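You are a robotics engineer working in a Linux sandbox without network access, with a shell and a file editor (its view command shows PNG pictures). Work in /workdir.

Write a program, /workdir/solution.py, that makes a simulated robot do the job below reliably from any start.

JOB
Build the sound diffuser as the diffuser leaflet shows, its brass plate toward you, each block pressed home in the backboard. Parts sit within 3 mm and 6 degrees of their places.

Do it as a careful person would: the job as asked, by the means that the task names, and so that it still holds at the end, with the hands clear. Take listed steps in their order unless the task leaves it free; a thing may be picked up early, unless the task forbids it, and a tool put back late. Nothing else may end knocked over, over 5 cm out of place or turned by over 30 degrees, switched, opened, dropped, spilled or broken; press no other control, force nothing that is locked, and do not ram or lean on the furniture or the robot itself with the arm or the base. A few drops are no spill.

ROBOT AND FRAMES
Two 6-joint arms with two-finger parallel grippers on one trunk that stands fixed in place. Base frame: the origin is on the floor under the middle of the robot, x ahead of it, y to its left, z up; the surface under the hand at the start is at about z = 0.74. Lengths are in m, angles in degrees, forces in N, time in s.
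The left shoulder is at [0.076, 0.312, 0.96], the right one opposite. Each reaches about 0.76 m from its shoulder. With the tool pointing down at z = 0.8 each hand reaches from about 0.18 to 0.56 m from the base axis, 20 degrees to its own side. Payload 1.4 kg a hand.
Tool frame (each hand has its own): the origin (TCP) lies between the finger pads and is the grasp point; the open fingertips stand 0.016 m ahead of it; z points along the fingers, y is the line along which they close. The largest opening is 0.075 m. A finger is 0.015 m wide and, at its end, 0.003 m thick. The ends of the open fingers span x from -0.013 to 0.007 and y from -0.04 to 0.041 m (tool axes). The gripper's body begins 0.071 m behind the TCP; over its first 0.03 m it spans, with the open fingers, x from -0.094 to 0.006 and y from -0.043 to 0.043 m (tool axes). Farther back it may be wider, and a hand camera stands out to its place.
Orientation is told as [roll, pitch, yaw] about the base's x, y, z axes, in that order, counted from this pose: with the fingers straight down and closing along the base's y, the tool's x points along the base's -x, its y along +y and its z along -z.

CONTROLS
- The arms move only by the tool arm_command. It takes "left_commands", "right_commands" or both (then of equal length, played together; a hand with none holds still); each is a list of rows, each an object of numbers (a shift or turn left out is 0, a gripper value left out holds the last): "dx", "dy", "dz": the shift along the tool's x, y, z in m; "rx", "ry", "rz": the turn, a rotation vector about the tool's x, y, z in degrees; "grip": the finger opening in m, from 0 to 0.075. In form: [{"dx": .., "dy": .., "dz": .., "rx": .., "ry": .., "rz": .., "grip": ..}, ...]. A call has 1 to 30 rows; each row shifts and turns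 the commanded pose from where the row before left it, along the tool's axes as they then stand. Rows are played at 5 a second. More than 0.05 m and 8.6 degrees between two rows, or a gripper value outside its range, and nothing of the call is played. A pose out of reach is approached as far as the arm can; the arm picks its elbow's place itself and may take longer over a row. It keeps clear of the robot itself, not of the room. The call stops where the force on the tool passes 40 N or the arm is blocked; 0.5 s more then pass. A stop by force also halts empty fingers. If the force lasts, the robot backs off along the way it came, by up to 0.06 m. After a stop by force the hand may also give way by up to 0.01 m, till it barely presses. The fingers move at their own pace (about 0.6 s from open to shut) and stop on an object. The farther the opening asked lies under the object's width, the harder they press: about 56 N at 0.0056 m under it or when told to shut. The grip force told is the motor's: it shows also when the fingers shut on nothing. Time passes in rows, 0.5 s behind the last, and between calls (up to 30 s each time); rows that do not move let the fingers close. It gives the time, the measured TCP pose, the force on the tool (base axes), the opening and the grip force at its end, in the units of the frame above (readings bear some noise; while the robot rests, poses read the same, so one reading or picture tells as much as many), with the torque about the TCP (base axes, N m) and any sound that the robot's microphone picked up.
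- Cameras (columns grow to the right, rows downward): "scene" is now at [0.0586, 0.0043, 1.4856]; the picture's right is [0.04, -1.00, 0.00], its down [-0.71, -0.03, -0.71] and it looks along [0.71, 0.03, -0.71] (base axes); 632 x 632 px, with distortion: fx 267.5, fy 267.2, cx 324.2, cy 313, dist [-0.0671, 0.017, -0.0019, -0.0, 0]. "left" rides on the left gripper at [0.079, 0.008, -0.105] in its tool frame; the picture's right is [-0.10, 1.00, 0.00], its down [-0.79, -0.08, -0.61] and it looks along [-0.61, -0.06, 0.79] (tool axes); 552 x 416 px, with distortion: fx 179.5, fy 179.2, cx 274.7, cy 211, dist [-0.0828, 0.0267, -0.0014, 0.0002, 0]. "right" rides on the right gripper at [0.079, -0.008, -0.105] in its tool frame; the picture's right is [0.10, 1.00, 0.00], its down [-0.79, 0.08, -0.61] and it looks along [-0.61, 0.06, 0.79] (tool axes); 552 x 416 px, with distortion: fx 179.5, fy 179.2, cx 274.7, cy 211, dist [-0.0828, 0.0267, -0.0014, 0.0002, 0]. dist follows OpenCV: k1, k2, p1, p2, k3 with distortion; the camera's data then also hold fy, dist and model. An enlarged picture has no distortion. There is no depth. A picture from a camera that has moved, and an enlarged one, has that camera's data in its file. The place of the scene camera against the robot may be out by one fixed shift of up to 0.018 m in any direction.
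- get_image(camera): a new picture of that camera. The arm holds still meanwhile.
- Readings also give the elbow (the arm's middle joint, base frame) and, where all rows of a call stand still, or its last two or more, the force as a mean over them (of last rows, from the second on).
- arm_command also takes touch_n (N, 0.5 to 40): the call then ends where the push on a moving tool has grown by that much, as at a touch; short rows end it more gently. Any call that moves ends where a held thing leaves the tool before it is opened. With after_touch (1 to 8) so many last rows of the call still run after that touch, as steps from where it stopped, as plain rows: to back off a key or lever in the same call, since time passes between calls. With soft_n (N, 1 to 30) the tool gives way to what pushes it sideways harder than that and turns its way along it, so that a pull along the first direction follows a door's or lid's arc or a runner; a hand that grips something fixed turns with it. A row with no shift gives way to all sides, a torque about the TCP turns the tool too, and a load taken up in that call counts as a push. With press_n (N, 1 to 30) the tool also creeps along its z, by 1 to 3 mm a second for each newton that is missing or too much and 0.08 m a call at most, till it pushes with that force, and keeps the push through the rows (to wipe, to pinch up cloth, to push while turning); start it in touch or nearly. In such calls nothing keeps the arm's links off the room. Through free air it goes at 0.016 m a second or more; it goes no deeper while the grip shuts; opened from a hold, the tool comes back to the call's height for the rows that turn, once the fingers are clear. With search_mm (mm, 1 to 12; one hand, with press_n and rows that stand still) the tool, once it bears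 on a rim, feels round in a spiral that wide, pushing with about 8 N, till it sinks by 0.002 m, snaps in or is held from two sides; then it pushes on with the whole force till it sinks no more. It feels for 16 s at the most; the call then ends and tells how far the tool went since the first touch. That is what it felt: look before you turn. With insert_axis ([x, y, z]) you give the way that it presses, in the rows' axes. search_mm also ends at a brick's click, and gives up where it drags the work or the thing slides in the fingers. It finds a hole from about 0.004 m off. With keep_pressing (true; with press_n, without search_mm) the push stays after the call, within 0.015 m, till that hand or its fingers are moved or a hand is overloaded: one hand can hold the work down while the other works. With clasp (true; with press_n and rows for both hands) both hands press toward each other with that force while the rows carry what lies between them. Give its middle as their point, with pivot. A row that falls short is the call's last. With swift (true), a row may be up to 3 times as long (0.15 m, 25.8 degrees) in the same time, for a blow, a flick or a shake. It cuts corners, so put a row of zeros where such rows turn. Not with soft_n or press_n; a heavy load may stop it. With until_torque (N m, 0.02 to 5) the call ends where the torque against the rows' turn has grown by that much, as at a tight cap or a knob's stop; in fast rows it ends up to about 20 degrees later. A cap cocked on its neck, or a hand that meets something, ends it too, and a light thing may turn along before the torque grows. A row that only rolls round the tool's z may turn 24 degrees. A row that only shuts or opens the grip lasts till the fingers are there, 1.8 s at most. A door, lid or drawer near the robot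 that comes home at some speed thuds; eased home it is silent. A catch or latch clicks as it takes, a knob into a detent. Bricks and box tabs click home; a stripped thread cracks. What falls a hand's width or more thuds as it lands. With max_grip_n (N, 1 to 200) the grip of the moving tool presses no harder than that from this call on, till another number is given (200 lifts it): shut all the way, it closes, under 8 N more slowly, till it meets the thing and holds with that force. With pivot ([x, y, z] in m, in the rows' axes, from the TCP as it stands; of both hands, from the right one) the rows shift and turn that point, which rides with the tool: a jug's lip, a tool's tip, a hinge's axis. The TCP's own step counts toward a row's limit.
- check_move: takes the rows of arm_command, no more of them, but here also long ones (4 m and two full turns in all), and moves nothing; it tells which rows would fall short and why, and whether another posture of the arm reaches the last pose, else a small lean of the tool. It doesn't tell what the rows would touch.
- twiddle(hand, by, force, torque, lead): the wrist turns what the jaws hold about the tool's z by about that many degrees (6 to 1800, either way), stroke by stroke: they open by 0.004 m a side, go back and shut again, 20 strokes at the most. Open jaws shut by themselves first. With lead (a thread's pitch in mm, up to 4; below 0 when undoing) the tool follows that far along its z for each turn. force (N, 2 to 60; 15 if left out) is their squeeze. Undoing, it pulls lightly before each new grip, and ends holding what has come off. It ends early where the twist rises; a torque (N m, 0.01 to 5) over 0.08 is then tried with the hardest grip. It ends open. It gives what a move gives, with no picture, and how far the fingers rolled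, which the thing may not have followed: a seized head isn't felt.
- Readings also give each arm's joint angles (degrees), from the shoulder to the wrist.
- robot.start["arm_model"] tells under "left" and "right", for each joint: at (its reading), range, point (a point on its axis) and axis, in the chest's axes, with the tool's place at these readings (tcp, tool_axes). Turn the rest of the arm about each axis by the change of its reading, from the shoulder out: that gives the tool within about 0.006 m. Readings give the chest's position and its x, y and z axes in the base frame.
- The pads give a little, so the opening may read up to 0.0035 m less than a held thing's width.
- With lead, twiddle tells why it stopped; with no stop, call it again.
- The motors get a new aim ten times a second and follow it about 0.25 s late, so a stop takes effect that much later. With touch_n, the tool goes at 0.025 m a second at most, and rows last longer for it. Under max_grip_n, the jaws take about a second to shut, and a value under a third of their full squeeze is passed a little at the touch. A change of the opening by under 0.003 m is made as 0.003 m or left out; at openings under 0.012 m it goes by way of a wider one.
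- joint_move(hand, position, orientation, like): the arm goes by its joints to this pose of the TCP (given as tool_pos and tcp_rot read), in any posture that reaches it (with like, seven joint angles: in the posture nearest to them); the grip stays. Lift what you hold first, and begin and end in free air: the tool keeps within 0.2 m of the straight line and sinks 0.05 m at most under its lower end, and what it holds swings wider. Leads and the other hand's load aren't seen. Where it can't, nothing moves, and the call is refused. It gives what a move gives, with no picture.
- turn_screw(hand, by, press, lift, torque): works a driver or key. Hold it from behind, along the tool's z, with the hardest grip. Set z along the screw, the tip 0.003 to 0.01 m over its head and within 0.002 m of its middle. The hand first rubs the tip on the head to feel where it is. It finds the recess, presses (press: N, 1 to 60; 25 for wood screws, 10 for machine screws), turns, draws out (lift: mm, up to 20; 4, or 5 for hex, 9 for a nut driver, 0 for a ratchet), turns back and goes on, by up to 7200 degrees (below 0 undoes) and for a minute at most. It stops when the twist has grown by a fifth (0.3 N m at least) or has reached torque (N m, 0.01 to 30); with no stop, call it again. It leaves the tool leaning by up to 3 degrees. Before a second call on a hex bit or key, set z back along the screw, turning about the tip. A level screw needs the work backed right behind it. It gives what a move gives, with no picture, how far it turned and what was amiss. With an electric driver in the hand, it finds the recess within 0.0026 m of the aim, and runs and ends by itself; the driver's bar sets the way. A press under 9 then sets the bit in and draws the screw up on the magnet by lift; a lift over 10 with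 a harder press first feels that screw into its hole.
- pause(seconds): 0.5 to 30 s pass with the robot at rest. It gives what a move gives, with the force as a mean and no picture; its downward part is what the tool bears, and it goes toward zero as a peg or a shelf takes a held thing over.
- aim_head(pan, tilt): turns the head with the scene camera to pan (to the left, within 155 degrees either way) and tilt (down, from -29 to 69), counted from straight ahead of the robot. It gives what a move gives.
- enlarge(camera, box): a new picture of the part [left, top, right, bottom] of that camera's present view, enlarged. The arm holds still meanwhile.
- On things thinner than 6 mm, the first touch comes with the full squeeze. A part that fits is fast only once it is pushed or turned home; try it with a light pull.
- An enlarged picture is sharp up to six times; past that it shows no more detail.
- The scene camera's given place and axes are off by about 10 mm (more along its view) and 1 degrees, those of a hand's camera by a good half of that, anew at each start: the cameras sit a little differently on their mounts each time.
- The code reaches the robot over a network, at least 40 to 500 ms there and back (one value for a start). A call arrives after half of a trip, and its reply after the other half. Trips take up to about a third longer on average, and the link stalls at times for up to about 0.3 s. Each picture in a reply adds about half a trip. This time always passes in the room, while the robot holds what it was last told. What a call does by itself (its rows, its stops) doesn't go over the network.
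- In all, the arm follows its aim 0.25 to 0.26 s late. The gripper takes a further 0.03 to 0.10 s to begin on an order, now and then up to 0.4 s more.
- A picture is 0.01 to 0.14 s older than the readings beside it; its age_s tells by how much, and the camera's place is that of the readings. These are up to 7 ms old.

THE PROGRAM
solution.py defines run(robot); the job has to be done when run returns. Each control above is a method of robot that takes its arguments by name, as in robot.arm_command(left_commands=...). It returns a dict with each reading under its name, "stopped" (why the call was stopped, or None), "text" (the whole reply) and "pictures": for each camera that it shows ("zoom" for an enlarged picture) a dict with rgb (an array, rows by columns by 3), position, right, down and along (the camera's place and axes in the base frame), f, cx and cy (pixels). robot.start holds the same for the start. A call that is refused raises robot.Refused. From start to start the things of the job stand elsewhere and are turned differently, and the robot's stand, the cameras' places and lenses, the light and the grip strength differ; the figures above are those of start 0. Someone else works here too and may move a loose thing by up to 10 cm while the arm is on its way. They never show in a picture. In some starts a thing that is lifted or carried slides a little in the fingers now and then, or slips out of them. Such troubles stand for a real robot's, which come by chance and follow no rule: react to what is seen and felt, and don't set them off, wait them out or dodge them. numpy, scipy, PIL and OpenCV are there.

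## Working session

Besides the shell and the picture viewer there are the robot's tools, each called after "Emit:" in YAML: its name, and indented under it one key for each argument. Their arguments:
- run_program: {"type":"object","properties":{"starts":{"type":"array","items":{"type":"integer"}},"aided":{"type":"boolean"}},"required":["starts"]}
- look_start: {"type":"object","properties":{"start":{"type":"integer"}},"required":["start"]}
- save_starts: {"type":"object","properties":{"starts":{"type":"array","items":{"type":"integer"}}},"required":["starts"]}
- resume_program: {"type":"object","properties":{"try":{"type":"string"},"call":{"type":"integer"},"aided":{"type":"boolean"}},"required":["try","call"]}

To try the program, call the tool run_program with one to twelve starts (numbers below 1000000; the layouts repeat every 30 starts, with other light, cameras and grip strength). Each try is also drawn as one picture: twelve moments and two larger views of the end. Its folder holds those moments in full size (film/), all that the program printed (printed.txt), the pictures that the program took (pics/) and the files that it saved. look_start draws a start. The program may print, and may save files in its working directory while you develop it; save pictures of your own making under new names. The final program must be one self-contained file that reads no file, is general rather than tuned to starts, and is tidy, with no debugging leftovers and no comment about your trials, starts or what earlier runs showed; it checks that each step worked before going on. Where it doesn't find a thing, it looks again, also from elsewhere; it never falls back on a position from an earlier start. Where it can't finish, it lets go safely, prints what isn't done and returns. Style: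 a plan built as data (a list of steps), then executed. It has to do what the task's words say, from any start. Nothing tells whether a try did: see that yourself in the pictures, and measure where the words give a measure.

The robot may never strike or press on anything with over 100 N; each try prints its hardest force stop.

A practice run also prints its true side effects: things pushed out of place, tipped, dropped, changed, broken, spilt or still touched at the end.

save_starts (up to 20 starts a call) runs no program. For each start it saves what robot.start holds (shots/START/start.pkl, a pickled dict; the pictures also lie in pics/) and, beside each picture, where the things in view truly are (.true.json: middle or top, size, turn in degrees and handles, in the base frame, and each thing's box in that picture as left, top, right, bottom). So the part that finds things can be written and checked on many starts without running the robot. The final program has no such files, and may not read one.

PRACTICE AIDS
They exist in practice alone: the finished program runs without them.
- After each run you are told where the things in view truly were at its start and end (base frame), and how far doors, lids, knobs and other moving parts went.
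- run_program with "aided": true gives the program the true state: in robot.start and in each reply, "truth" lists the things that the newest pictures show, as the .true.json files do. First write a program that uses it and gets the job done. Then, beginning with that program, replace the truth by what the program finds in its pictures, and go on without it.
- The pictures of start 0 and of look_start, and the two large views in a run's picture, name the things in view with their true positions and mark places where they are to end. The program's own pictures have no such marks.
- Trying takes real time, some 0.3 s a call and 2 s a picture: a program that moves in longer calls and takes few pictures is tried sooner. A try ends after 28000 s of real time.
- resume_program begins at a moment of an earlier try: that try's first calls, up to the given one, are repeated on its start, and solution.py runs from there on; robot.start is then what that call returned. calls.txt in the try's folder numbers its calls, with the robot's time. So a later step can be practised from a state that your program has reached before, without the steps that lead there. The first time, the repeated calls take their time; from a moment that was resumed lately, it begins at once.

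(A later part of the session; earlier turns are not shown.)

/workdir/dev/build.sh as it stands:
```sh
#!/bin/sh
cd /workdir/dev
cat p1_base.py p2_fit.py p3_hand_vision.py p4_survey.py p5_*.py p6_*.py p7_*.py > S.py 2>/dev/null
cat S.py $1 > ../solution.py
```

```bash
cd /workdir; awk '/choose \(.medium., \(1, 0\)\)/{p=1} p{print} /choose \(.medium., \(2, 2\)\)/{if(p)exit}' runs/032_start44/log.txt | cut -c1-220; grep -h check runs/032_start45/log.txt runs/032_start46/log.txt | cut -c1-100
```

```text
[ 108  155.4] choose ('medium', (1, 0)) 0.2s left ('m', 460, 159, 762, 8) yaw 8 slant 25 z [0.42, 0.06, -0.91] tib [-5.  0. 40.] open 0.052 cost -0.6 near None
[ 108  155.4] pick
[ 109  156.9]   move right 1 to [567.1 -60.1 854.3] miss [5.8 3.7 2.3] F [ 0.8  0.3 -0.2] gap 0.0523 
[ 110  160.9]   move right 7 to [ 300. -400. 1000.] miss [-1.8 -1.1  1.6] F [ 0.4  0.3 -1.9] gap 0.0523 
[ 111  163.5]   move left 3 to [455.  158.8 897. ] miss [ 2.7 -1.4 -0.9] F [-1.6  1.5 -0.6] gap 0.052 
[ 112  163.5]   look left 0.2s sup 0.91 n 398 err [ 3.  11.   2.3] [-0.1 -0.1 -0.3] low [] 
[ 113  165.5]   move left 1 to [454.2 158.2 837.7] miss [ 0.   1.6 -2.1] F [1.1 0.  1.2] gap 0.052 
[ 114  165.5]   look left 0.2s sup 0.91 n 347 err [ 3.2 11.5  2.7] [-0.  -0.1 -0.1] low [] 
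[ 115  167.5]   move left 1 to [454.6 158.2 803. ] miss [ 1.2 -0.1 -0.8] F [0.  0.1 0.1] gap 0.052 
[ 116  169.0]   grip 0.0 0.0393 57.6 F [-1.5  1.   1.6]
[ 116  169.0] lower
[ 117  170.1]   move left 1 to [455.8 158.2 816. ] miss [ 1.4 -0.7 -0.7] F [ 0.3  0.6 -1.7] gap 0.0393 held off [-24.1  95.5   3.3] rot [-0.1 -0.   7. ] tcp-in-block [-3.8 -0.  40. ]
[ 118  172.1]   move left 3 to [524.5  63.3 862.7] miss [ 1.2 -1.   0.7] F [-2.2  1.4 -1.2] gap 0.0393 held off [ 1.3 -1.1 51.4] rot [-0.2 -0.2 -0.1] tcp-in-block [-3.8 -0.  40. ]
[ 119  172.1]   look left 0.3s sup 0.87 n 423 err [ 4.2 10.8  2.6] [-0.1 -0.6  0.1] low [] held off [ 2.9 -1.3 51.9] rot [ 0.1 -0.4 -0.2] tcp-in-block [-2.5  0.2 40. ]
[ 120  174.1]   move left 1 to [526.5  64.1 842. ] miss [ 2.2 -0.7  1.3] F [ 0.1 -0.1  0.7] gap 0.0393 held off [ 3.  -0.2 31.3] rot [-0.1 -0.1  0. ] tcp-in-block [-2.5  0.2 40. ]
[ 121  174.1]   look left 0.3s sup 0.87 n 416 err [2.3 9.3 2.3] [ 0.2 -0.1 -0.3] low [] held off [ 0.8 -1.5 31.8] rot [ 0.2  0.5 -0.3] tcp-in-block [-2.1  0.3 39.8]
[ 122  175.9]   move left 1 to [526.9  64.2 828.8] miss [ 1.1 -1.9  6.6] F [ 0.3 -0.5 -0.4] gap 0.0393 held off [ 1.8 -1.3 23.6] rot [-0.1 -0.   0.1] tcp-in-block [-2.1  0.3 39.8]
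[ 123  175.9]   look left 0.3s sup 0.86 n 413 err [2.1 8.7 2.6] [ 0.  -0.  -0.4] low [] held off [ 2.  -1.8 23.9] rot [-0.2  0.2 -0.1] tcp-in-block [-2.3  0.3 39.8]
[ 124  178.3]   move left 1 to [528.2  61.9 852.8] miss [ 1.6 -1.4  2. ] F [ 1.2 -0.5 -1.8] gap 0.0393 held off [ 3.7 -3.1 43. ] rot [0. 0. 0.] tcp-in-block [-2.3  0.3 39.8]
[ 125  179.7]   move left 1 to [527.1  64.5 841.8] miss [ 1.8 -0.7  0.7] F [ 3.4 -1.8 -1.3] gap 0.0393 held off [ 3.   0.2 30.7] rot [-0.1 -0.2 -0. ] tcp-in-block [-2.3  0.3 39.8]
[ 126  179.7]   look left 0.3s sup 0.86 n 412 err [1.9 9.3 1.4] [ 0.2  0.1 -0.2] low [] held off [ 3.1 -1.4 30.1] rot [ 0.  -0.  -0.3] tcp-in-block [-2.1  0.3 39.7]
[ 127  182.9]   move left 1 to [527.3  64.5 828.7] miss [ 0.5 -0.5 -0. ] F [ 0.6 -0.2 -0.1] gap 0.0393 held off [ 1.6  0.3 17. ] rot [-0.1 -0.2  0.2] tcp-in-block [-2.1  0.3 39.7]
[ 128  182.9]   look left 0.3s sup 0.87 n 400 err [2.4 9.1 2.7] [ 0.1 -0.1 -0.3] low [] held off [ 2.6  0.4 18.4] rot [-0.2 -0.2  0.1] tcp-in-block [-1.8  0.3 39.7]
[ 129  185.1]   move left 1 to [528.9  64.1 839.7] miss [-0.7 -1.2  0.8] F [-0.5 -0.1 -1.5] gap 0.0393 held off [ 1.8 -0.6 28.8] rot [-0.1 -0.   0.1] tcp-in-block [-1.8  0.3 39.7]
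[ 130  186.5]   move left 1 to [525.2  63.5 828.7] miss [0.9 0.  1.4] F [ 2.  -1.8 -0.5] gap 0.0393 held off [-0.3 -0.1 18.4] rot [-0.1 -0.1  0. ] tcp-in-block [-1.8  0.3 39.7]
[ 131  186.5]   look left 0.3s sup 0.87 n 398 err [ 3.5 12.1  1.4] [0.1 0.1 0. ] low [] held off [ 1.4  1.  17.9] rot [-0.1  0.   0. ] tcp-in-block [-1.7  0.3 39.6]
[ 132  189.5]   move left 1 to [525.3  63.5 815.6] miss [ 2.1 -1.3  6.1] F [ 0.  -0.1  3.7] gap 0.0393 held off [ 1.3 -1.4 10.2] rot [-0.2 -0.7 -0. ] tcp-in-block [-1.7  0.3 39.6]
[ 133  194.5]   push 6 [ 0.  0. -3.] F [-2.3  1.   5.4] T [ 0.4 -1.   0.1] held off [1.6 1.  9.3] rot [ 0.  -0.5  0.2] tcp-in-block [-1.7  0.3 39.6]
[ 134  194.5]   look left 0.3s sup 0.87 n 397 err [3.5 9.8 3.7] [-0.  -0.3 -0.1] low [] held off [ 2.1 -1.6 12.1] rot [-0.1 -0.8 -0. ] tcp-in-block [-1.6  0.3 39.6]
[ 135  197.3]   move left 1 to [528.2  62.1 839.6] miss [ 0.1 -0.2 -1.2] F [ 0.9 -0.5 -1.6] gap 0.0393 held off [ 1.9 -1.6 26.8] rot [ 0.2 -0.5  0.1] tcp-in-block [-1.6  0.3 39.6]
[ 136  199.3]   move left 1 to [525.4  63.6 828.6] miss [ 3.8 -0.5  6.8] F [-1.5  0.9  7.4] gap 0.0393 held off [ 3.  -0.6 23.8] rot [-0.1 -0.7  0.3] tcp-in-block [-1.6  0.3 39.6]
[ 137  199.3]   look left 0.3s sup 0.86 n 402 err [2.3 9.4 3. ] [ 0.1 -0.1 -0.2] low [] held off [ 4.3 -2.4 24.8] rot [-0.2 -0.9  0. ] tcp-in-block [-2.1  0.3 39.7]
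[ 138  201.7]   move left 1 to [529.9  61.3 852.7] miss [ 1.7 -0.9  1.6] F [ 0.2 -1.3 -1. ] gap 0.0393 held off [ 6.3 -3.5 42.6] rot [-0.3 -1.2  0.1] tcp-in-block [-2.1  0.3 39.7]
[ 139  203.7]   move left 1 to [527.2  64.5 841.7] miss [ 1.4 -0.4  1.7] F [-0.2 -1.3 -0.3] gap 0.0393 held off [ 2.7  0.4 31.7] rot [-0.1 -0.4  0.1] tcp-in-block [-2.1  0.3 39.7]
[ 140  203.7]   look left 0.3s sup 0.86 n 410 err [2.2 9.5 2.6] [ 0.1 -0.  -0.2] low [] held off [ 3.   0.2 31.6] rot [-0.3 -0.3  0.1] tcp-in-block [-2.   0.3 39.7]
[ 141  205.8]   move left 1 to [527.3  64.5 828.7] miss [ 0.5 -1.9  0.8] F [ 0.4 -0.1  0.1] gap 0.0393 held off [ 1.8 -1.2 17.9] rot [-0.2 -0.3  0. ] tcp-in-block [-2.   0.3 39.7]
[ 142  205.8]   look left 0.3s sup 0.87 n 402 err [ 3.3 10.9  2.9] [ 0.  -0.1 -0. ] low [] held off [ 3.5 -0.  18.3] rot [-0.2 -0.3  0.1] tcp-in-block [-1.8  0.2 39.7]
[ 143  208.1]   move left 1 to [529.7  63.7 839.7] miss [ 0.6  1.5 -2.1] F [-1.2  0.4 -1.5] gap 0.0393 held off [ 3.9  1.6 25.9] rot [-0.1  0.   0.4] tcp-in-block [-1.8  0.2 39.7]
[ 144  209.4]   move left 1 to [525.2  63.5 828.7] miss [ 0.5  0.7 -2. ] F [ 2.8 -1.  -0.9] gap 0.0393 held off [-0.8  0.7 15. ] rot [0. 0. 0.] tcp-in-block [-1.8  0.2 39.7]
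[ 145  209.4]   look left 0.3s sup 0.87 n 398 err [ 3.1 12.   1.2] [0.1 0.2 0. ] low [] held off [ 0.6  1.6 14.2] rot [0.  0.3 0.1] tcp-in-block [-1.7  0.3 39.7]
[ 146  212.7]   move left 1 to [525.3  63.5 815.7] miss [-1.2  0.7 -1.6] F [-1.   0.1 -0.4] gap 0.0393 held off [-2.7  0.9  2.4] rot [ 0.2  0.2 -0. ] tcp-in-block [-1.7  0.3 39.7]
[ 147  212.7]   look left 0.3s sup 0.86 n 385 err [ 4.  11.9  2.6] [-0.1 -0.   0. ] low [] held off [-1.2  0.5  4.2] rot [ 0.1  0.1 -0.1] tcp-in-block [-1.6  0.2 39.7]
[ 147  212.7] press
[ 148  215.9]    !! arm_command ['heard: snap'] 
[ 148  215.9]   push 4 [ 0.4 -0.2 -4. ] F [0.4 0.7 8.1] T [1.2 2.8 1. ] held off [-1.7  0.7 -1. ] rot [0.  0.3 0. ] tcp-in-block [-1.6  0.2 39.7]
[ 149  216.8]   push 1 [0. 0. 0.] F [-0.6  0.6  2.3] T [1.3 0.5 0.4] held off [-0.4  1.   0.3] rot [0.1 0.  0.1] tcp-in-block [-1.6  0.2 39.7]
[ 150  217.8]   grip 0.052 0.0523 0.0 F [ 0.3 -0.1  0.4]
[ 150  217.8] choose ('medium', (2, 2)) 0.2s right ('m', 541, -201, 762, -1) yaw -1 slant 20 z [0.34, -0.01, -0.94] tib [-5.  0. 40.] open 0.052 cost -0.9 near None
[ 382  605.6]   check ('s', 565, 5, 772, -1) 0 None
[ 382  605.6]   check ('s', 522, -79, 772, -1) 34 0.84
[ 382  605.6]   check ('s', 481, 48, 772, -1) 79 0.87
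[ 382  605.6]   check ('s', 479, -120, 772, -1) 63 0.88
[ 382  605.6]   check ('m', 564, -79, 772, -1) 64 0.87
[ 382  605.6]   check ('m', 523, 47, 772, -1) 58 0.84
[ 382  605.6]   check ('m', 480, -36, 772, -1) 80 0.92
[ 382  605.6]   check ('t', 565, 47, 772, -1) 57 0.88
[ 382  605.6]   check ('t', 563, -121, 772, -1) 51 0.82
[ 382  605.6]   check ('t', 481, 6, 772, -1) 91 0.82
[ 382  605.6]   check ('t', 480, -78, 772, -1) 110 0.8
[ 382  605.6]   check ('e', 564, -37, 772, -1) 99 0.77
[ 382  605.6]   check ('e', 523, 5, 772, -1) 60 0.55
[ 382  605.6]   check ('e', 521, -121, 772, -1) 92 0.65
[ 346  608.1]   check ('s', 542, 4, 772, 0) 0 None
[ 346  608.1]   check ('s', 500, -80, 772, 0) 33 0.87
[ 346  608.1]   check ('s', 458, 46, 772, 0) 71 0.84
[ 346  608.1]   check ('s', 458, -122, 772, 0) 64 0.85
[ 346  608.1]   check ('m', 542, -80, 772, 0) 62 0.86
[ 346  608.1]   check ('m', 500, 46, 772, 0) 63 0.85
[ 346  608.1]   check ('m', 458, -38, 772, 0) 82 0.94
[ 346  608.1]   check ('t', 542, 46, 772, 0) 66 0.89
[ 346  608.1]   check ('t', 542, -122, 772, 0) 51 0.83
[ 346  608.1]   check ('t', 458, 4, 772, 0) 92 0.82
[ 346  608.1]   check ('t', 458, -80, 772, 0) 108 0.84
[ 346  608.1]   check ('e', 542, -38, 772, 0) 103 0.78
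[ 346  608.1]   check ('e', 500, 4, 772, 0) 60 0.63
[ 346  608.1]   check ('e', 500, -122, 772, 0) 92 0.69
```

```bash
cd /workdir/dev; ./build.sh tail.py
```

```text
(no output)
```

Emit:
run_program:
  starts: [47,48,49,50,51,52,53,54,55,56,57,58]

```text
start 47: the program ran to its end; ended at 517 s after 356 calls; force stops 0; side effects: none; picture: runs/033_start47/film.png
truly, at the start (base frame, m): short block middle [0.45, 0.22, 0.768], turned -93.0 degrees; tall block middle [0.61, -0.29, 0.793], turned -93.0 degrees; medium block middle [0.53, -0.215, 0.781], turned -91.0 degrees; tall block middle [0.51, 0.295, 0.793], turned -90.0 degrees; short block middle [0.45, -0.215, 0.768], turned -89.0 degrees; medium block middle [0.45, 0.145, 0.781], turned -83.0 degrees; extra tall block middle [0.53, 0.22, 0.806], turned -86.0 degrees; short block middle [0.53, 0.145, 0.768], turned -88.0 degrees; extra tall block middle [0.51, -0.365, 0.806], turned -83.0 degrees; tall block middle [0.45, -0.29, 0.793], turned -94.0 degrees; short block middle [0.61, 0.145, 0.768], turned -95.0 degrees; extra tall block middle [0.61, 0.22, 0.806], turned -88.0 degrees; medium block middle [0.61, -0.215, 0.781], turned -96.0 degrees; tall block middle [0.53, -0.29, 0.793], turned -97.0 degrees; diffuser backboard middle [0.52, -0.035, 0.761], turned -90.0 degrees; diffuser tray middle [0.56, -0.035, 0.751], turned -90.0 degrees
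truly, at the end (base frame, m): short block middle [0.477, 0.049, 0.779], turned -90.0 degrees; tall block middle [0.562, -0.119, 0.804], turned -90.0 degrees; medium block middle [0.477, -0.035, 0.791], turned -90.0 degrees; tall block middle [0.561, 0.049, 0.804], turned -89.0 degrees; short block middle [0.478, -0.119, 0.779], turned -90.0 degrees; medium block middle [0.519, 0.049, 0.791], turned -89.0 degrees; extra tall block middle [0.519, 0.007, 0.816], turned -89.0 degrees; short block middle [0.519, -0.077, 0.779], turned -89.0 degrees; extra tall block middle [0.52, -0.119, 0.816], turned -90.0 degrees; tall block middle [0.477, 0.007, 0.804], turned -90.0 degrees; short block middle [0.561, 0.007, 0.779], turned -89.0 degrees; extra tall block middle [0.561, -0.035, 0.816], turned -89.0 degrees; medium block middle [0.561, -0.077, 0.791], turned -90.0 degrees; tall block middle [0.477, -0.077, 0.804], turned -90.0 degrees; reel deck zero button middle [0.258, 0.625, 0.894], slid to -0.0 (shut 0.0, open 0.002); reel deck stop button middle [0.216, 0.625, 0.894], slid to -0.0 (shut 0.0, open 0.002)
truly, parts that move: reel deck zero button slides from 0 (shut) to 2 (open) mm: -0 at the start, -0 to -0 on the way, -0 at the end; reel deck stop button slides from 0 (shut) to 2 (open) mm: -0 at the start, -0 to -0 on the way, -0 at the end
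The diffuser is built.

start 48: the program ran to its end; ended at 498 s after 379 calls; force stops 0; side effects: none; picture: runs/033_start48/film.png
truly, at the start (base frame, m): short block middle [0.45, 0.22, 0.768], turned -93.0 degrees; tall block middle [0.61, -0.29, 0.793], turned -93.0 degrees; medium block middle [0.53, -0.215, 0.781], turned -91.0 degrees; tall block middle [0.51, 0.295, 0.793], turned -90.0 degrees; short block middle [0.45, -0.215, 0.768], turned -89.0 degrees; medium block middle [0.45, 0.145, 0.781], turned -83.0 degrees; extra tall block middle [0.53, 0.22, 0.806], turned -86.0 degrees; short block middle [0.53, 0.145, 0.768], turned -88.0 degrees; extra tall block middle [0.51, -0.365, 0.806], turned -83.0 degrees; tall block middle [0.45, -0.29, 0.793], turned -94.0 degrees; short block middle [0.61, 0.145, 0.768], turned -95.0 degrees; extra tall block middle [0.61, 0.22, 0.806], turned -88.0 degrees; medium block middle [0.61, -0.215, 0.781], turned -96.0 degrees; tall block middle [0.53, -0.29, 0.793], turned -97.0 degrees; reel deck zero button middle [0.258, 0.625, 0.894], slid to -0.0 (shut 0.0, open 0.002); reel deck stop button middle [0.216, 0.625, 0.894], slid to -0.0 (shut 0.0, open 0.002)
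truly, at the end (base frame, m): short block middle [0.519, -0.076, 0.779], turned -89.0 degrees; tall block middle [0.477, -0.077, 0.804], turned -90.0 degrees; medium block middle [0.476, -0.035, 0.791], turned -90.0 degrees; tall block middle [0.56, 0.05, 0.804], turned -90.0 degrees; short block middle [0.477, -0.119, 0.779], turned -90.0 degrees; medium block middle [0.518, 0.05, 0.791], turned -89.0 degrees; extra tall block middle [0.56, -0.034, 0.816], turned -89.0 degrees; extra tall block middle [0.519, -0.118, 0.816], turned -89.0 degrees; tall block middle [0.561, -0.118, 0.804], turned -90.0 degrees; short block middle [0.476, 0.049, 0.779], turned -90.0 degrees; extra tall block middle [0.518, 0.008, 0.816], turned -89.0 degrees; medium block middle [0.561, -0.076, 0.791], turned -90.0 degrees; tall block middle [0.476, 0.007, 0.804], turned -90.0 degrees; reel deck zero button middle [0.258, 0.625, 0.894], slid to -0.0 (shut 0.0, open 0.002); reel deck stop button middle [0.216, 0.625, 0.894], slid to -0.0 (shut 0.0, open 0.002); reel deck play button middle [0.174, 0.625, 0.894], slid to -0.0 (shut 0.0, open 0.002)
truly, parts that move: reel deck zero button slides from 0 (shut) to 2 (open) mm: -0 at the start, -0 to -0 on the way, -0 at the end; reel deck stop button slides from 0 (shut) to 2 (open) mm: -0 at the start, -0 to -0 on the way, -0 at the end; reel deck play button slides from 0 (shut) to 2 (open) mm: -0 at the start, -0 to -0 on the way, -0 at the end
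The diffuser is built.

start 49: the program ran to its end; ended at 576 s after 354 calls; force stops 0; side effects: none; picture: runs/033_start49/film.png
truly, at the start (base frame, m): short block middle [0.45, 0.22, 0.768], turned -93.0 degrees; tall block middle [0.61, -0.29, 0.793], turned -93.0 degrees; medium block middle [0.53, -0.215, 0.781], turned -91.0 degrees; tall block middle [0.51, 0.295, 0.793], turned -90.0 degrees; short block middle [0.45, -0.215, 0.768], turned -89.0 degrees; medium block middle [0.45, 0.145, 0.781], turned -83.0 degrees; extra tall block middle [0.53, 0.22, 0.806], turned -86.0 degrees; short block middle [0.53, 0.145, 0.768], turned -88.0 degrees; extra tall block middle [0.51, -0.365, 0.806], turned -83.0 degrees; tall block middle [0.45, -0.29, 0.793], turned -94.0 degrees; short block middle [0.61, 0.145, 0.768], turned -95.0 degrees; extra tall block middle [0.61, 0.22, 0.806], turned -88.0 degrees; medium block middle [0.61, -0.215, 0.781], turned -96.0 degrees; tall block middle [0.53, -0.29, 0.793], turned -97.0 degrees; reel deck zero button middle [0.258, 0.625, 0.894], slid to -0.0 (shut 0.0, open 0.002); reel deck stop button middle [0.216, 0.625, 0.894], slid to -0.0 (shut 0.0, open 0.002)
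truly, at the end (base frame, m): short block middle [0.519, -0.077, 0.779], turned -89.0 degrees; tall block middle [0.562, -0.119, 0.804], turned -90.0 degrees; medium block middle [0.477, -0.035, 0.791], turned -90.0 degrees; tall block middle [0.561, 0.049, 0.804], turned -89.0 degrees; short block middle [0.478, -0.119, 0.779], turned -90.0 degrees; medium block middle [0.519, 0.049, 0.791], turned -90.0 degrees; extra tall block middle [0.519, 0.007, 0.816], turned -89.0 degrees; short block middle [0.477, 0.049, 0.779], turned -90.0 degrees; extra tall block middle [0.52, -0.119, 0.816], turned -90.0 degrees; tall block middle [0.477, 0.007, 0.804], turned -90.0 degrees; short block middle [0.561, 0.007, 0.779], turned -90.0 degrees; extra tall block middle [0.561, -0.035, 0.816], turned -89.0 degrees; medium block middle [0.561, -0.077, 0.791], turned -90.0 degrees; tall block middle [0.477, -0.077, 0.804], turned -90.0 degrees; reel deck zero button middle [0.258, 0.625, 0.894], slid to -0.0 (shut 0.0, open 0.002); reel deck stop button middle [0.216, 0.625, 0.894], slid to -0.0 (shut 0.0, open 0.002)
truly, parts that move: reel deck zero button slides from 0 (shut) to 2 (open) mm: -0 at the start, -0 to -0 on the way, -0 at the end; reel deck stop button slides from 0 (shut) to 2 (open) mm: -0 at the start, -0 to -0 on the way, -0 at the end
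Seat the short block of row 2, column 4: the fingers did not get hold of the short block
The diffuser is built.

start 50: the program ran to its end; ended at 700 s after 386 calls; force stops 0; side effects: none; picture: runs/033_start50/film.png
truly, at the start (base frame, m): short block middle [0.45, 0.22, 0.768], turned -93.0 degrees; tall block middle [0.61, -0.29, 0.793], turned -93.0 degrees; medium block middle [0.53, -0.215, 0.781], turned -91.0 degrees; tall block middle [0.51, 0.295, 0.793], turned -90.0 degrees; short block middle [0.45, -0.215, 0.768], turned -89.0 degrees; medium block middle [0.45, 0.145, 0.781], turned -83.0 degrees; extra tall block middle [0.53, 0.22, 0.806], turned -86.0 degrees; short block middle [0.53, 0.145, 0.768], turned -88.0 degrees; extra tall block middle [0.51, -0.365, 0.806], turned -83.0 degrees; tall block middle [0.45, -0.29, 0.793], turned -94.0 degrees; short block middle [0.61, 0.145, 0.768], turned -95.0 degrees; extra tall block middle [0.61, 0.22, 0.806], turned -88.0 degrees; medium block middle [0.61, -0.215, 0.781], turned -96.0 degrees; tall block middle [0.53, -0.29, 0.793], turned -97.0 degrees; diffuser backboard middle [0.52, -0.035, 0.761], turned -90.0 degrees; diffuser tray middle [0.56, -0.035, 0.751], turned -90.0 degrees
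truly, at the end (base frame, m): short block middle [0.561, 0.007, 0.779], turned -90.0 degrees; tall block middle [0.477, 0.007, 0.804], turned -90.0 degrees; medium block middle [0.477, -0.035, 0.791], turned -90.0 degrees; tall block middle [0.561, 0.049, 0.804], turned -90.0 degrees; short block middle [0.477, -0.119, 0.779], turned -90.0 degrees; medium block middle [0.519, 0.049, 0.791], turned -90.0 degrees; extra tall block middle [0.561, -0.035, 0.816], turned -90.0 degrees; short block middle [0.477, 0.049, 0.779], turned -89.0 degrees; extra tall block middle [0.519, -0.119, 0.816], turned -90.0 degrees; tall block middle [0.561, -0.119, 0.804], turned -90.0 degrees; short block middle [0.519, -0.077, 0.779], turned -90.0 degrees; extra tall block middle [0.519, 0.007, 0.816], turned -89.0 degrees; medium block middle [0.561, -0.077, 0.791], turned -90.0 degrees; tall block middle [0.477, -0.077, 0.804], turned -90.0 degrees
Seat the tall block of row 1, column 1: the tall block has slipped out of the left hand
Seat the extra tall block of row 1, column 3: the extra tall block has slid too far in the fingers
Seat the extra tall block of row 1, column 3: the left hand ended far from where it was sent
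The diffuser is built.

start 51: the program ran to its end; ended at 667 s after 404 calls; force stops 0; side effects: none; picture: runs/033_start51/film.png
truly, at the start (base frame, m): short block middle [0.45, 0.22, 0.768], turned -93.0 degrees; tall block middle [0.61, -0.29, 0.793], turned -93.0 degrees; medium block middle [0.53, -0.215, 0.781], turned -91.0 degrees; tall block middle [0.51, 0.295, 0.793], turned -90.0 degrees; short block middle [0.45, -0.215, 0.768], turned -89.0 degrees; medium block middle [0.45, 0.145, 0.781], turned -83.0 degrees; extra tall block middle [0.53, 0.22, 0.806], turned -86.0 degrees; short block middle [0.53, 0.145, 0.768], turned -88.0 degrees; extra tall block middle [0.51, -0.365, 0.806], turned -83.0 degrees; tall block middle [0.45, -0.29, 0.793], turned -94.0 degrees; short block middle [0.61, 0.145, 0.768], turned -95.0 degrees; extra tall block middle [0.61, 0.22, 0.806], turned -88.0 degrees; medium block middle [0.61, -0.215, 0.781], turned -96.0 degrees; tall block middle [0.53, -0.29, 0.793], turned -97.0 degrees; diffuser backboard middle [0.52, -0.035, 0.761], turned -90.0 degrees; diffuser tray middle [0.56, -0.035, 0.751], turned -90.0 degrees
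truly, at the end (base frame, m): short block middle [0.477, 0.049, 0.779], turned -90.0 degrees; tall block middle [0.561, -0.119, 0.804], turned -90.0 degrees; medium block middle [0.477, -0.035, 0.791], turned -90.0 degrees; tall block middle [0.561, 0.049, 0.804], turned -90.0 degrees; short block middle [0.477, -0.119, 0.779], turned -90.0 degrees; medium block middle [0.519, 0.049, 0.791], turned -89.0 degrees; extra tall block middle [0.519, 0.007, 0.816], turned -89.0 degrees; short block middle [0.519, -0.077, 0.779], turned -89.0 degrees; extra tall block middle [0.519, -0.119, 0.816], turned -90.0 degrees; tall block middle [0.477, 0.007, 0.804], turned 0.0 degrees; short block middle [0.561, 0.007, 0.779], turned -90.0 degrees; extra tall block middle [0.561, -0.035, 0.816], turned -90.0 degrees; medium block middle [0.561, -0.077, 0.791], turned -90.0 degrees; tall block middle [0.477, -0.077, 0.804], turned -90.0 degrees
truly, parts that move: reel deck zero button slides from 0 (shut) to 2 (open) mm: -0 at the start, -0 to -0 on the way, -0 at the end
Seat the tall block of row 3, column 2: the tall block has slid too far in the fingers
Seat the tall block of row 3, column 2: the tall block has slipped out of the right hand
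The diffuser is built.

start 52: the program ran to its end; ended at 692 s after 356 calls; force stops 0; side effects: none; picture: runs/033_start52/film.png
truly, at the start (base frame, m): short block middle [0.45, 0.22, 0.768], turned -93.0 degrees; tall block middle [0.61, -0.29, 0.793], turned -93.0 degrees; medium block middle [0.53, -0.215, 0.781], turned -91.0 degrees; tall block middle [0.51, 0.295, 0.793], turned -90.0 degrees; short block middle [0.45, -0.215, 0.768], turned -89.0 degrees; medium block middle [0.45, 0.145, 0.781], turned -83.0 degrees; extra tall block middle [0.53, 0.22, 0.806], turned -86.0 degrees; short block middle [0.53, 0.145, 0.768], turned -88.0 degrees; extra tall block middle [0.51, -0.365, 0.806], turned -83.0 degrees; tall block middle [0.45, -0.29, 0.793], turned -94.0 degrees; short block middle [0.61, 0.145, 0.768], turned -95.0 degrees; extra tall block middle [0.61, 0.22, 0.806], turned -88.0 degrees; medium block middle [0.61, -0.215, 0.781], turned -96.0 degrees; tall block middle [0.53, -0.29, 0.793], turned -97.0 degrees; diffuser backboard middle [0.52, -0.035, 0.761], turned -90.0 degrees; diffuser tray middle [0.56, -0.035, 0.751], turned -90.0 degrees
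truly, at the end (base frame, m): short block middle [0.519, -0.077, 0.779], turned -89.0 degrees; tall block middle [0.476, 0.007, 0.804], turned -90.0 degrees; medium block middle [0.477, -0.035, 0.791], turned -90.0 degrees; tall block middle [0.56, 0.049, 0.804], turned -89.0 degrees; short block middle [0.477, -0.119, 0.779], turned -90.0 degrees; medium block middle [0.518, 0.049, 0.791], turned -89.0 degrees; extra tall block middle [0.561, -0.035, 0.816], turned -89.0 degrees; short block middle [0.476, 0.049, 0.779], turned -90.0 degrees; extra tall block middle [0.519, -0.119, 0.816], turned -90.0 degrees; tall block middle [0.561, -0.119, 0.804], turned -90.0 degrees; short block middle [0.56, 0.007, 0.779], turned -90.0 degrees; extra tall block middle [0.518, 0.007, 0.816], turned -89.0 degrees; medium block middle [0.561, -0.077, 0.791], turned -89.0 degrees; tall block middle [0.477, -0.077, 0.804], turned -90.0 degrees
truly, parts that move: reel deck zero button slides from 0 (shut) to 2 (open) mm: -0 at the start, -0 to -0 on the way, -0 at the end
Seat the short block of row 2, column 4: the short block is not where it was
The diffuser is built.

start 53: the program ran to its end; ended at 499 s after 367 calls; force stops 0; side effects: none; picture: runs/033_start53/film.png
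truly, at the start (base frame, m): short block middle [0.45, 0.22, 0.768], turned -93.0 degrees; tall block middle [0.61, -0.29, 0.793], turned -93.0 degrees; medium block middle [0.53, -0.215, 0.781], turned -91.0 degrees; tall block middle [0.51, 0.295, 0.793], turned -90.0 degrees; short block middle [0.45, -0.215, 0.768], turned -89.0 degrees; medium block middle [0.45, 0.145, 0.781], turned -83.0 degrees; extra tall block middle [0.53, 0.22, 0.806], turned -86.0 degrees; short block middle [0.53, 0.145, 0.768], turned -88.0 degrees; extra tall block middle [0.51, -0.365, 0.806], turned -83.0 degrees; tall block middle [0.45, -0.29, 0.793], turned -94.0 degrees; short block middle [0.61, 0.145, 0.768], turned -95.0 degrees; extra tall block middle [0.61, 0.22, 0.806], turned -88.0 degrees; medium block middle [0.61, -0.215, 0.781], turned -96.0 degrees; tall block middle [0.53, -0.29, 0.793], turned -97.0 degrees; reel deck zero button middle [0.258, 0.625, 0.894], slid to -0.0 (shut 0.0, open 0.002); reel deck stop button middle [0.216, 0.625, 0.894], slid to -0.0 (shut 0.0, open 0.002)
truly, at the end (base frame, m): short block middle [0.477, 0.049, 0.779], turned -90.0 degrees; tall block middle [0.477, 0.007, 0.804], turned -90.0 degrees; medium block middle [0.477, -0.035, 0.791], turned -90.0 degrees; tall block middle [0.561, 0.049, 0.804], turned -90.0 degrees; short block middle [0.477, -0.119, 0.779], turned -90.0 degrees; medium block middle [0.519, 0.049, 0.791], turned -90.0 degrees; extra tall block middle [0.519, 0.007, 0.816], turned -89.0 degrees; short block middle [0.519, -0.077, 0.779], turned -89.0 degrees; extra tall block middle [0.519, -0.119, 0.816], turned -90.0 degrees; tall block middle [0.561, -0.119, 0.804], turned -91.0 degrees; extra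 tall block middle [0.561, -0.035, 0.816], turned -90.0 degrees; medium block middle [0.561, -0.077, 0.791], turned -90.0 degrees; tall block middle [0.477, -0.077, 0.804], turned -91.0 degrees; reel deck zero button middle [0.258, 0.625, 0.894], slid to -0.0 (shut 0.0, open 0.002); reel deck stop button middle [0.216, 0.625, 0.894], slid to -0.0 (shut 0.0, open 0.002); reel deck play button middle [0.174, 0.625, 0.894], slid to -0.0 (shut 0.0, open 0.002)
truly, parts that move: reel deck zero button slides from 0 (shut) to 2 (open) mm: -0 at the start, -0 to -0 on the way, -0 at the end; reel deck stop button slides from 0 (shut) to 2 (open) mm: -0 at the start, -0 to -0 on the way, -0 at the end; reel deck play button slides from 0 (shut) to 2 (open) mm: -0 at the start, -0 to -0 on the way, -0 at the end
Seat the tall block of row 3, column 4: the tall block has slipped out of the right hand
The diffuser is built.

start 54: the program ran to its end; ended at 518 s after 360 calls; force stops 0; side effects: none; picture: runs/033_start54/film.png
truly, at the start (base frame, m): short block middle [0.45, 0.22, 0.768], turned -93.0 degrees; tall block middle [0.61, -0.29, 0.793], turned -93.0 degrees; medium block middle [0.53, -0.215, 0.781], turned -91.0 degrees; tall block middle [0.51, 0.295, 0.793], turned -90.0 degrees; short block middle [0.45, -0.215, 0.768], turned -89.0 degrees; medium block middle [0.45, 0.145, 0.781], turned -83.0 degrees; extra tall block middle [0.53, 0.22, 0.806], turned -86.0 degrees; short block middle [0.53, 0.145, 0.768], turned -88.0 degrees; extra tall block middle [0.51, -0.365, 0.806], turned -83.0 degrees; tall block middle [0.45, -0.29, 0.793], turned -94.0 degrees; short block middle [0.61, 0.145, 0.768], turned -95.0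 degrees; extra tall block middle [0.61, 0.22, 0.806], turned -88.0 degrees; medium block middle [0.61, -0.215, 0.781], turned -96.0 degrees; tall block middle [0.53, -0.29, 0.793], turned -97.0 degrees; diffuser backboard middle [0.52, -0.035, 0.761], turned -90.0 degrees; diffuser tray middle [0.56, -0.035, 0.751], turned -90.0 degrees
truly, at the end (base frame, m): short block middle [0.477, 0.049, 0.779], turned -90.0 degrees; tall block middle [0.477, 0.007, 0.804], turned -91.0 degrees; medium block middle [0.477, -0.035, 0.791], turned -91.0 degrees; tall block middle [0.561, 0.048, 0.804], turned -90.0 degrees; short block middle [0.476, -0.119, 0.779], turned -90.0 degrees; medium block middle [0.519, 0.048, 0.791], turned -90.0 degrees; extra tall block middle [0.519, 0.006, 0.816], turned -90.0 degrees; short block middle [0.518, -0.078, 0.779], turned -89.0 degrees; extra tall block middle [0.518, -0.12, 0.816], turned -90.0 degrees; tall block middle [0.476, -0.077, 0.804], turned -91.0 degrees; short block middle [0.561, 0.006, 0.779], turned -90.0 degrees; extra tall block middle [0.561, -0.036, 0.816], turned -90.0 degrees; medium block middle [0.56, -0.078, 0.791], turned -90.0 degrees; tall block middle [0.56, -0.12, 0.804], turned -91.0 degrees; reel deck stop button middle [0.216, 0.625, 0.894], slid to -0.0 (shut 0.0, open 0.002)
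truly, parts that move: reel deck zero button slides from 0 (shut) to 2 (open) mm: -0 at the start, -0 to -0 on the way, -0 at the end; reel deck stop button slides from 0 (shut) to 2 (open) mm: -0 at the start, -0 to -0 on the way, -0 at the end
Seat the short block of row 1, column 2: the short block has slipped out of the left hand
The diffuser is built.

start 55: the program ran to its end; ended at 497 s after 358 calls; force stops 0; side effects: none; picture: runs/033_start55/film.png
truly, at the start (base frame, m): short block middle [0.45, 0.22, 0.768], turned -93.0 degrees; tall block middle [0.61, -0.29, 0.793], turned -93.0 degrees; medium block middle [0.53, -0.215, 0.781], turned -91.0 degrees; tall block middle [0.51, 0.295, 0.793], turned -90.0 degrees; short block middle [0.45, -0.215, 0.768], turned -89.0 degrees; medium block middle [0.45, 0.145, 0.781], turned -83.0 degrees; extra tall block middle [0.53, 0.22, 0.806], turned -86.0 degrees; short block middle [0.53, 0.145, 0.768], turned -88.0 degrees; extra tall block middle [0.51, -0.365, 0.806], turned -83.0 degrees; tall block middle [0.45, -0.29, 0.793], turned -94.0 degrees; short block middle [0.61, 0.145, 0.768], turned -95.0 degrees; extra tall block middle [0.61, 0.22, 0.806], turned -88.0 degrees; medium block middle [0.61, -0.215, 0.781], turned -96.0 degrees; tall block middle [0.53, -0.29, 0.793], turned -97.0 degrees; reel deck zero button middle [0.258, 0.625, 0.894], slid to -0.0 (shut 0.0, open 0.002); reel deck stop button middle [0.216, 0.625, 0.894], slid to -0.0 (shut 0.0, open 0.002)
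truly, at the end (base frame, m): short block middle [0.478, 0.049, 0.779], turned -90.0 degrees; tall block middle [0.477, -0.077, 0.804], turned -91.0 degrees; medium block middle [0.478, -0.035, 0.791], turned -91.0 degrees; tall block middle [0.562, 0.049, 0.804], turned -90.0 degrees; short block middle [0.477, -0.119, 0.779], turned -90.0 degrees; medium block middle [0.52, 0.049, 0.791], turned -90.0 degrees; extra tall block middle [0.562, -0.035, 0.816], turned -90.0 degrees; short block middle [0.519, -0.077, 0.779], turned -89.0 degrees; extra tall block middle [0.519, -0.119, 0.816], turned -90.0 degrees; tall block middle [0.478, 0.007, 0.804], turned -91.0 degrees; extra tall block middle [0.52, 0.007, 0.816], turned -89.0 degrees; medium block middle [0.561, -0.077, 0.791], turned -90.0 degrees; tall block middle [0.561, -0.119, 0.804], turned -91.0 degrees; reel deck zero button middle [0.258, 0.625, 0.894], slid to -0.0 (shut 0.0, open 0.002); reel deck stop button middle [0.216, 0.625, 0.894], slid to -0.0 (shut 0.0, open 0.002); reel deck play button middle [0.174, 0.625, 0.894], slid to -0.0 (shut 0.0, open 0.002)
truly, parts that move: reel deck zero button slides from 0 (shut) to 2 (open) mm: -0 at the start, -0 to -0 on the way, -0 at the end; reel deck stop button slides from 0 (shut) to 2 (open) mm: -0 at the start, -0 to -0 on the way, -0 at the end; reel deck play button slides from 0 (shut) to 2 (open) mm: -0 at the start, -0 to -0 on the way, -0 at the end
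The diffuser is built.

start 56: the program ran to its end; ended at 121 s after 83 calls; force stops 0; side effects: none; picture: runs/033_start56/film.png
truly, at the start (base frame, m): short block middle [0.45, 0.22, 0.768], turned -93.0 degrees; tall block middle [0.61, -0.29, 0.793], turned -93.0 degrees; medium block middle [0.53, -0.215, 0.781], turned -91.0 degrees; tall block middle [0.51, 0.295, 0.793], turned -90.0 degrees; short block middle [0.45, -0.215, 0.768], turned -89.0 degrees; medium block middle [0.45, 0.145, 0.781], turned -83.0 degrees; extra tall block middle [0.53, 0.22, 0.806], turned -86.0 degrees; short block middle [0.53, 0.145, 0.768], turned -88.0 degrees; extra tall block middle [0.51, -0.365, 0.806], turned -83.0 degrees; tall block middle [0.45, -0.29, 0.793], turned -94.0 degrees; short block middle [0.61, 0.145, 0.768], turned -95.0 degrees; extra tall block middle [0.61, 0.22, 0.806], turned -88.0 degrees; medium block middle [0.61, -0.215, 0.781], turned -96.0 degrees; tall block middle [0.53, -0.29, 0.793], turned -97.0 degrees; reel deck zero button middle [0.258, 0.625, 0.894], slid to -0.0 (shut 0.0, open 0.002); reel deck stop button middle [0.216, 0.625, 0.894], slid to -0.0 (shut 0.0, open 0.002)
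truly, at the end (base frame, m): short block middle [0.191, 0.292, 0.76], turned -90.0 degrees; tall block middle [0.61, -0.29, 0.793], turned -93.0 degrees; medium block middle [0.53, -0.215, 0.781], turned -91.0 degrees; tall block middle [0.51, 0.295, 0.793], turned -90.0 degrees; short block middle [0.45, -0.215, 0.768], turned -89.0 degrees; medium block middle [0.45, 0.145, 0.781], turned -83.0 degrees; extra tall block middle [0.53, 0.22, 0.806], turned -86.0 degrees; short block middle [0.53, 0.145, 0.768], turned -88.0 degrees; extra tall block middle [0.51, -0.365, 0.806], turned -83.0 degrees; tall block middle [0.45, -0.29, 0.793], turned -94.0 degrees; short block middle [0.562, 0.007, 0.779], turned -90.0 degrees; extra tall block middle [0.61, 0.22, 0.806], turned -88.0 degrees; medium block middle [0.61, -0.215, 0.781], turned -96.0 degrees; tall block middle [0.53, -0.29, 0.793], turned -97.0 degrees; reel deck zero button middle [0.258, 0.625, 0.894], slid to -0.0 (shut 0.0, open 0.002); reel deck stop button middle [0.216, 0.625, 0.894], slid to -0.0 (shut 0.0, open 0.002)
truly, parts that move: reel deck zero button slides from 0 (shut) to 2 (open) mm: -0 at the start, -0 to -0 on the way, -0 at the end; reel deck stop button slides from 0 (shut) to 2 (open) mm: -0 at the start, -0 to -0 on the way, -0 at the end
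Seat the short block of row 2, column 4: the short block has slid too far in the fingers
Seat the short block of row 2, column 4: the short block has slipped out of the left hand
Seat the short block of row 2, column 4: the left arm was sent out of reach
Seat the short block of row 2, column 4: the left arm was sent out of reach
Seat the short block of row 2, column 4: the left arm was sent out of reach
Seat the short block of row 2, column 4: the left arm was sent out of reach
Seat the short block of row 2, column 4: the left arm was sent out of reach
Seat the short block of row 2, column 4: the left arm was sent out of reach
Seat the short block of row 2, column 4: the left arm was sent out of reach
Seat the short block of row 2, column 4: the left arm was sent out of reach
Seat the short block of row 2, column 4: the left arm was sent out of reach
Seat the short block of row 2, column 4: the left arm was sent out of reach
Not done: Seat the short block of row 2, column 4; Seat the short block of row 3, column 1; Seat the short block of row 3, column 5; Seat the medium block of row 1, column 4; Seat the medium block of row 2, column 1; Seat the medium block of row 3, column 3; Seat the tall block of row 1, column 1; Seat the tall block of row 1, column 5; Seat the tall block of row 3, column 2; Seat the tall block of row 3, column 4; Seat the extra tall block of row 1, column 3; Seat the extra tall block of row 2, column 2; Seat the extra tall block of row 2, column 5; Move the hands clear; Check the diffuser

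start 57: the program ran to its end; ended at 465 s after 351 calls; force stops 0; side effects: none; picture: runs/033_start57/film.png
truly, at the start (base frame, m): short block middle [0.45, 0.22, 0.768], turned -93.0 degrees; tall block middle [0.61, -0.29, 0.793], turned -93.0 degrees; medium block middle [0.53, -0.215, 0.781], turned -91.0 degrees; tall block middle [0.51, 0.295, 0.793], turned -90.0 degrees; short block middle [0.45, -0.215, 0.768], turned -89.0 degrees; medium block middle [0.45, 0.145, 0.781], turned -83.0 degrees; extra tall block middle [0.53, 0.22, 0.806], turned -86.0 degrees; short block middle [0.53, 0.145, 0.768], turned -88.0 degrees; extra tall block middle [0.51, -0.365, 0.806], turned -83.0 degrees; tall block middle [0.45, -0.29, 0.793], turned -94.0 degrees; short block middle [0.61, 0.145, 0.768], turned -95.0 degrees; extra tall block middle [0.61, 0.22, 0.806], turned -88.0 degrees; medium block middle [0.61, -0.215, 0.781], turned -96.0 degrees; tall block middle [0.53, -0.29, 0.793], turned -97.0 degrees; reel deck zero button middle [0.258, 0.625, 0.894], slid to -0.0 (shut 0.0, open 0.002); reel deck stop button middle [0.216, 0.625, 0.894], slid to -0.0 (shut 0.0, open 0.002)
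truly, at the end (base frame, m): short block middle [0.518, -0.077, 0.779], turned -89.0 degrees; tall block middle [0.476, -0.077, 0.804], turned -90.0 degrees; medium block middle [0.476, -0.035, 0.791], turned -90.0 degrees; tall block middle [0.56, 0.049, 0.804], turned -90.0 degrees; short block middle [0.476, -0.119, 0.779], turned -90.0 degrees; medium block middle [0.518, 0.049, 0.791], turned -90.0 degrees; extra tall block middle [0.518, 0.007, 0.816], turned -90.0 degrees; short block middle [0.476, 0.049, 0.779], turned -90.0 degrees; extra tall block middle [0.518, -0.119, 0.816], turned -90.0 degrees; tall block middle [0.476, 0.007, 0.804], turned -90.0 degrees; extra tall block middle [0.56, -0.035, 0.816], turned -89.0 degrees; medium block middle [0.56, -0.077, 0.791], turned -90.0 degrees; tall block middle [0.56, -0.119, 0.804], turned -90.0 degrees; reel deck zero button middle [0.258, 0.625, 0.894], slid to -0.0 (shut 0.0, open 0.002); reel deck stop button middle [0.216, 0.625, 0.894], slid to -0.0 (shut 0.0, open 0.002); reel deck play button middle [0.174, 0.625, 0.894], slid to -0.0 (shut 0.0, open 0.002)
truly, parts that move: reel deck zero button slides from 0 (shut) to 2 (open) mm: -0 at the start, -0 to -0 on the way, -0 at the end; reel deck stop button slides from 0 (shut) to 2 (open) mm: -0 at the start, -0 to -0 on the way, -0 at the end; reel deck play button slides from 0 (shut) to 2 (open) mm: -0 at the start, -0 to -0 on the way, -0 at the end
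Calibrate the left hand: the left fingertips were not found in the hand's picture
The diffuser is built.

start 58: the program ran to its end; ended at 467 s after 346 calls; force stops 0; side effects: none; picture: runs/033_start58/film.png
truly, at the start (base frame, m): short block middle [0.45, 0.22, 0.768], turned -93.0 degrees; tall block middle [0.61, -0.29, 0.793], turned -93.0 degrees; medium block middle [0.53, -0.215, 0.781], turned -91.0 degrees; tall block middle [0.51, 0.295, 0.793], turned -90.0 degrees; short block middle [0.45, -0.215, 0.768], turned -89.0 degrees; medium block middle [0.45, 0.145, 0.781], turned -83.0 degrees; extra tall block middle [0.53, 0.22, 0.806], turned -86.0 degrees; short block middle [0.53, 0.145, 0.768], turned -88.0 degrees; extra tall block middle [0.51, -0.365, 0.806], turned -83.0 degrees; tall block middle [0.45, -0.29, 0.793], turned -94.0 degrees; short block middle [0.61, 0.145, 0.768], turned -95.0 degrees; extra tall block middle [0.61, 0.22, 0.806], turned -88.0 degrees; medium block middle [0.61, -0.215, 0.781], turned -96.0 degrees; tall block middle [0.53, -0.29, 0.793], turned -97.0 degrees; reel deck zero button middle [0.258, 0.625, 0.894], slid to -0.0 (shut 0.0, open 0.002); reel deck stop button middle [0.216, 0.625, 0.894], slid to -0.0 (shut 0.0, open 0.002)
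truly, at the end (base frame, m): short block middle [0.477, 0.049, 0.779], turned -90.0 degrees; tall block middle [0.561, -0.119, 0.804], turned -90.0 degrees; medium block middle [0.477, -0.035, 0.791], turned -90.0 degrees; tall block middle [0.561, 0.049, 0.804], turned -90.0 degrees; short block middle [0.477, -0.119, 0.779], turned -90.0 degrees; medium block middle [0.519, 0.049, 0.791], turned -90.0 degrees; extra tall block middle [0.519, 0.007, 0.816], turned -89.0 degrees; extra tall block middle [0.519, -0.119, 0.816], turned -90.0 degrees; tall block middle [0.477, 0.007, 0.804], turned -90.0 degrees; short block middle [0.519, -0.077, 0.779], turned -89.0 degrees; extra tall block middle [0.561, -0.035, 0.816], turned -89.0 degrees; medium block middle [0.561, -0.077, 0.791], turned -90.0 degrees; tall block middle [0.477, -0.077, 0.804], turned -90.0 degrees; reel deck zero button middle [0.258, 0.625, 0.894], slid to -0.0 (shut 0.0, open 0.002); reel deck stop button middle [0.216, 0.625, 0.894], slid to -0.0 (shut 0.0, open 0.002); reel deck play button middle [0.174, 0.625, 0.894], slid to -0.0 (shut 0.0, open 0.002)
truly, parts that move: reel deck zero button slides from 0 (shut) to 2 (open) mm: -0 at the start, -0 to -0 on the way, -0 at the end; reel deck stop button slides from 0 (shut) to 2 (open) mm: -0 at the start, -0 to -0 on the way, -0 at the end; reel deck play button slides from 0 (shut) to 2 (open) mm: -0 at the start, -0 to -0 on the way, -0 at the end
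The diffuser is built.
```

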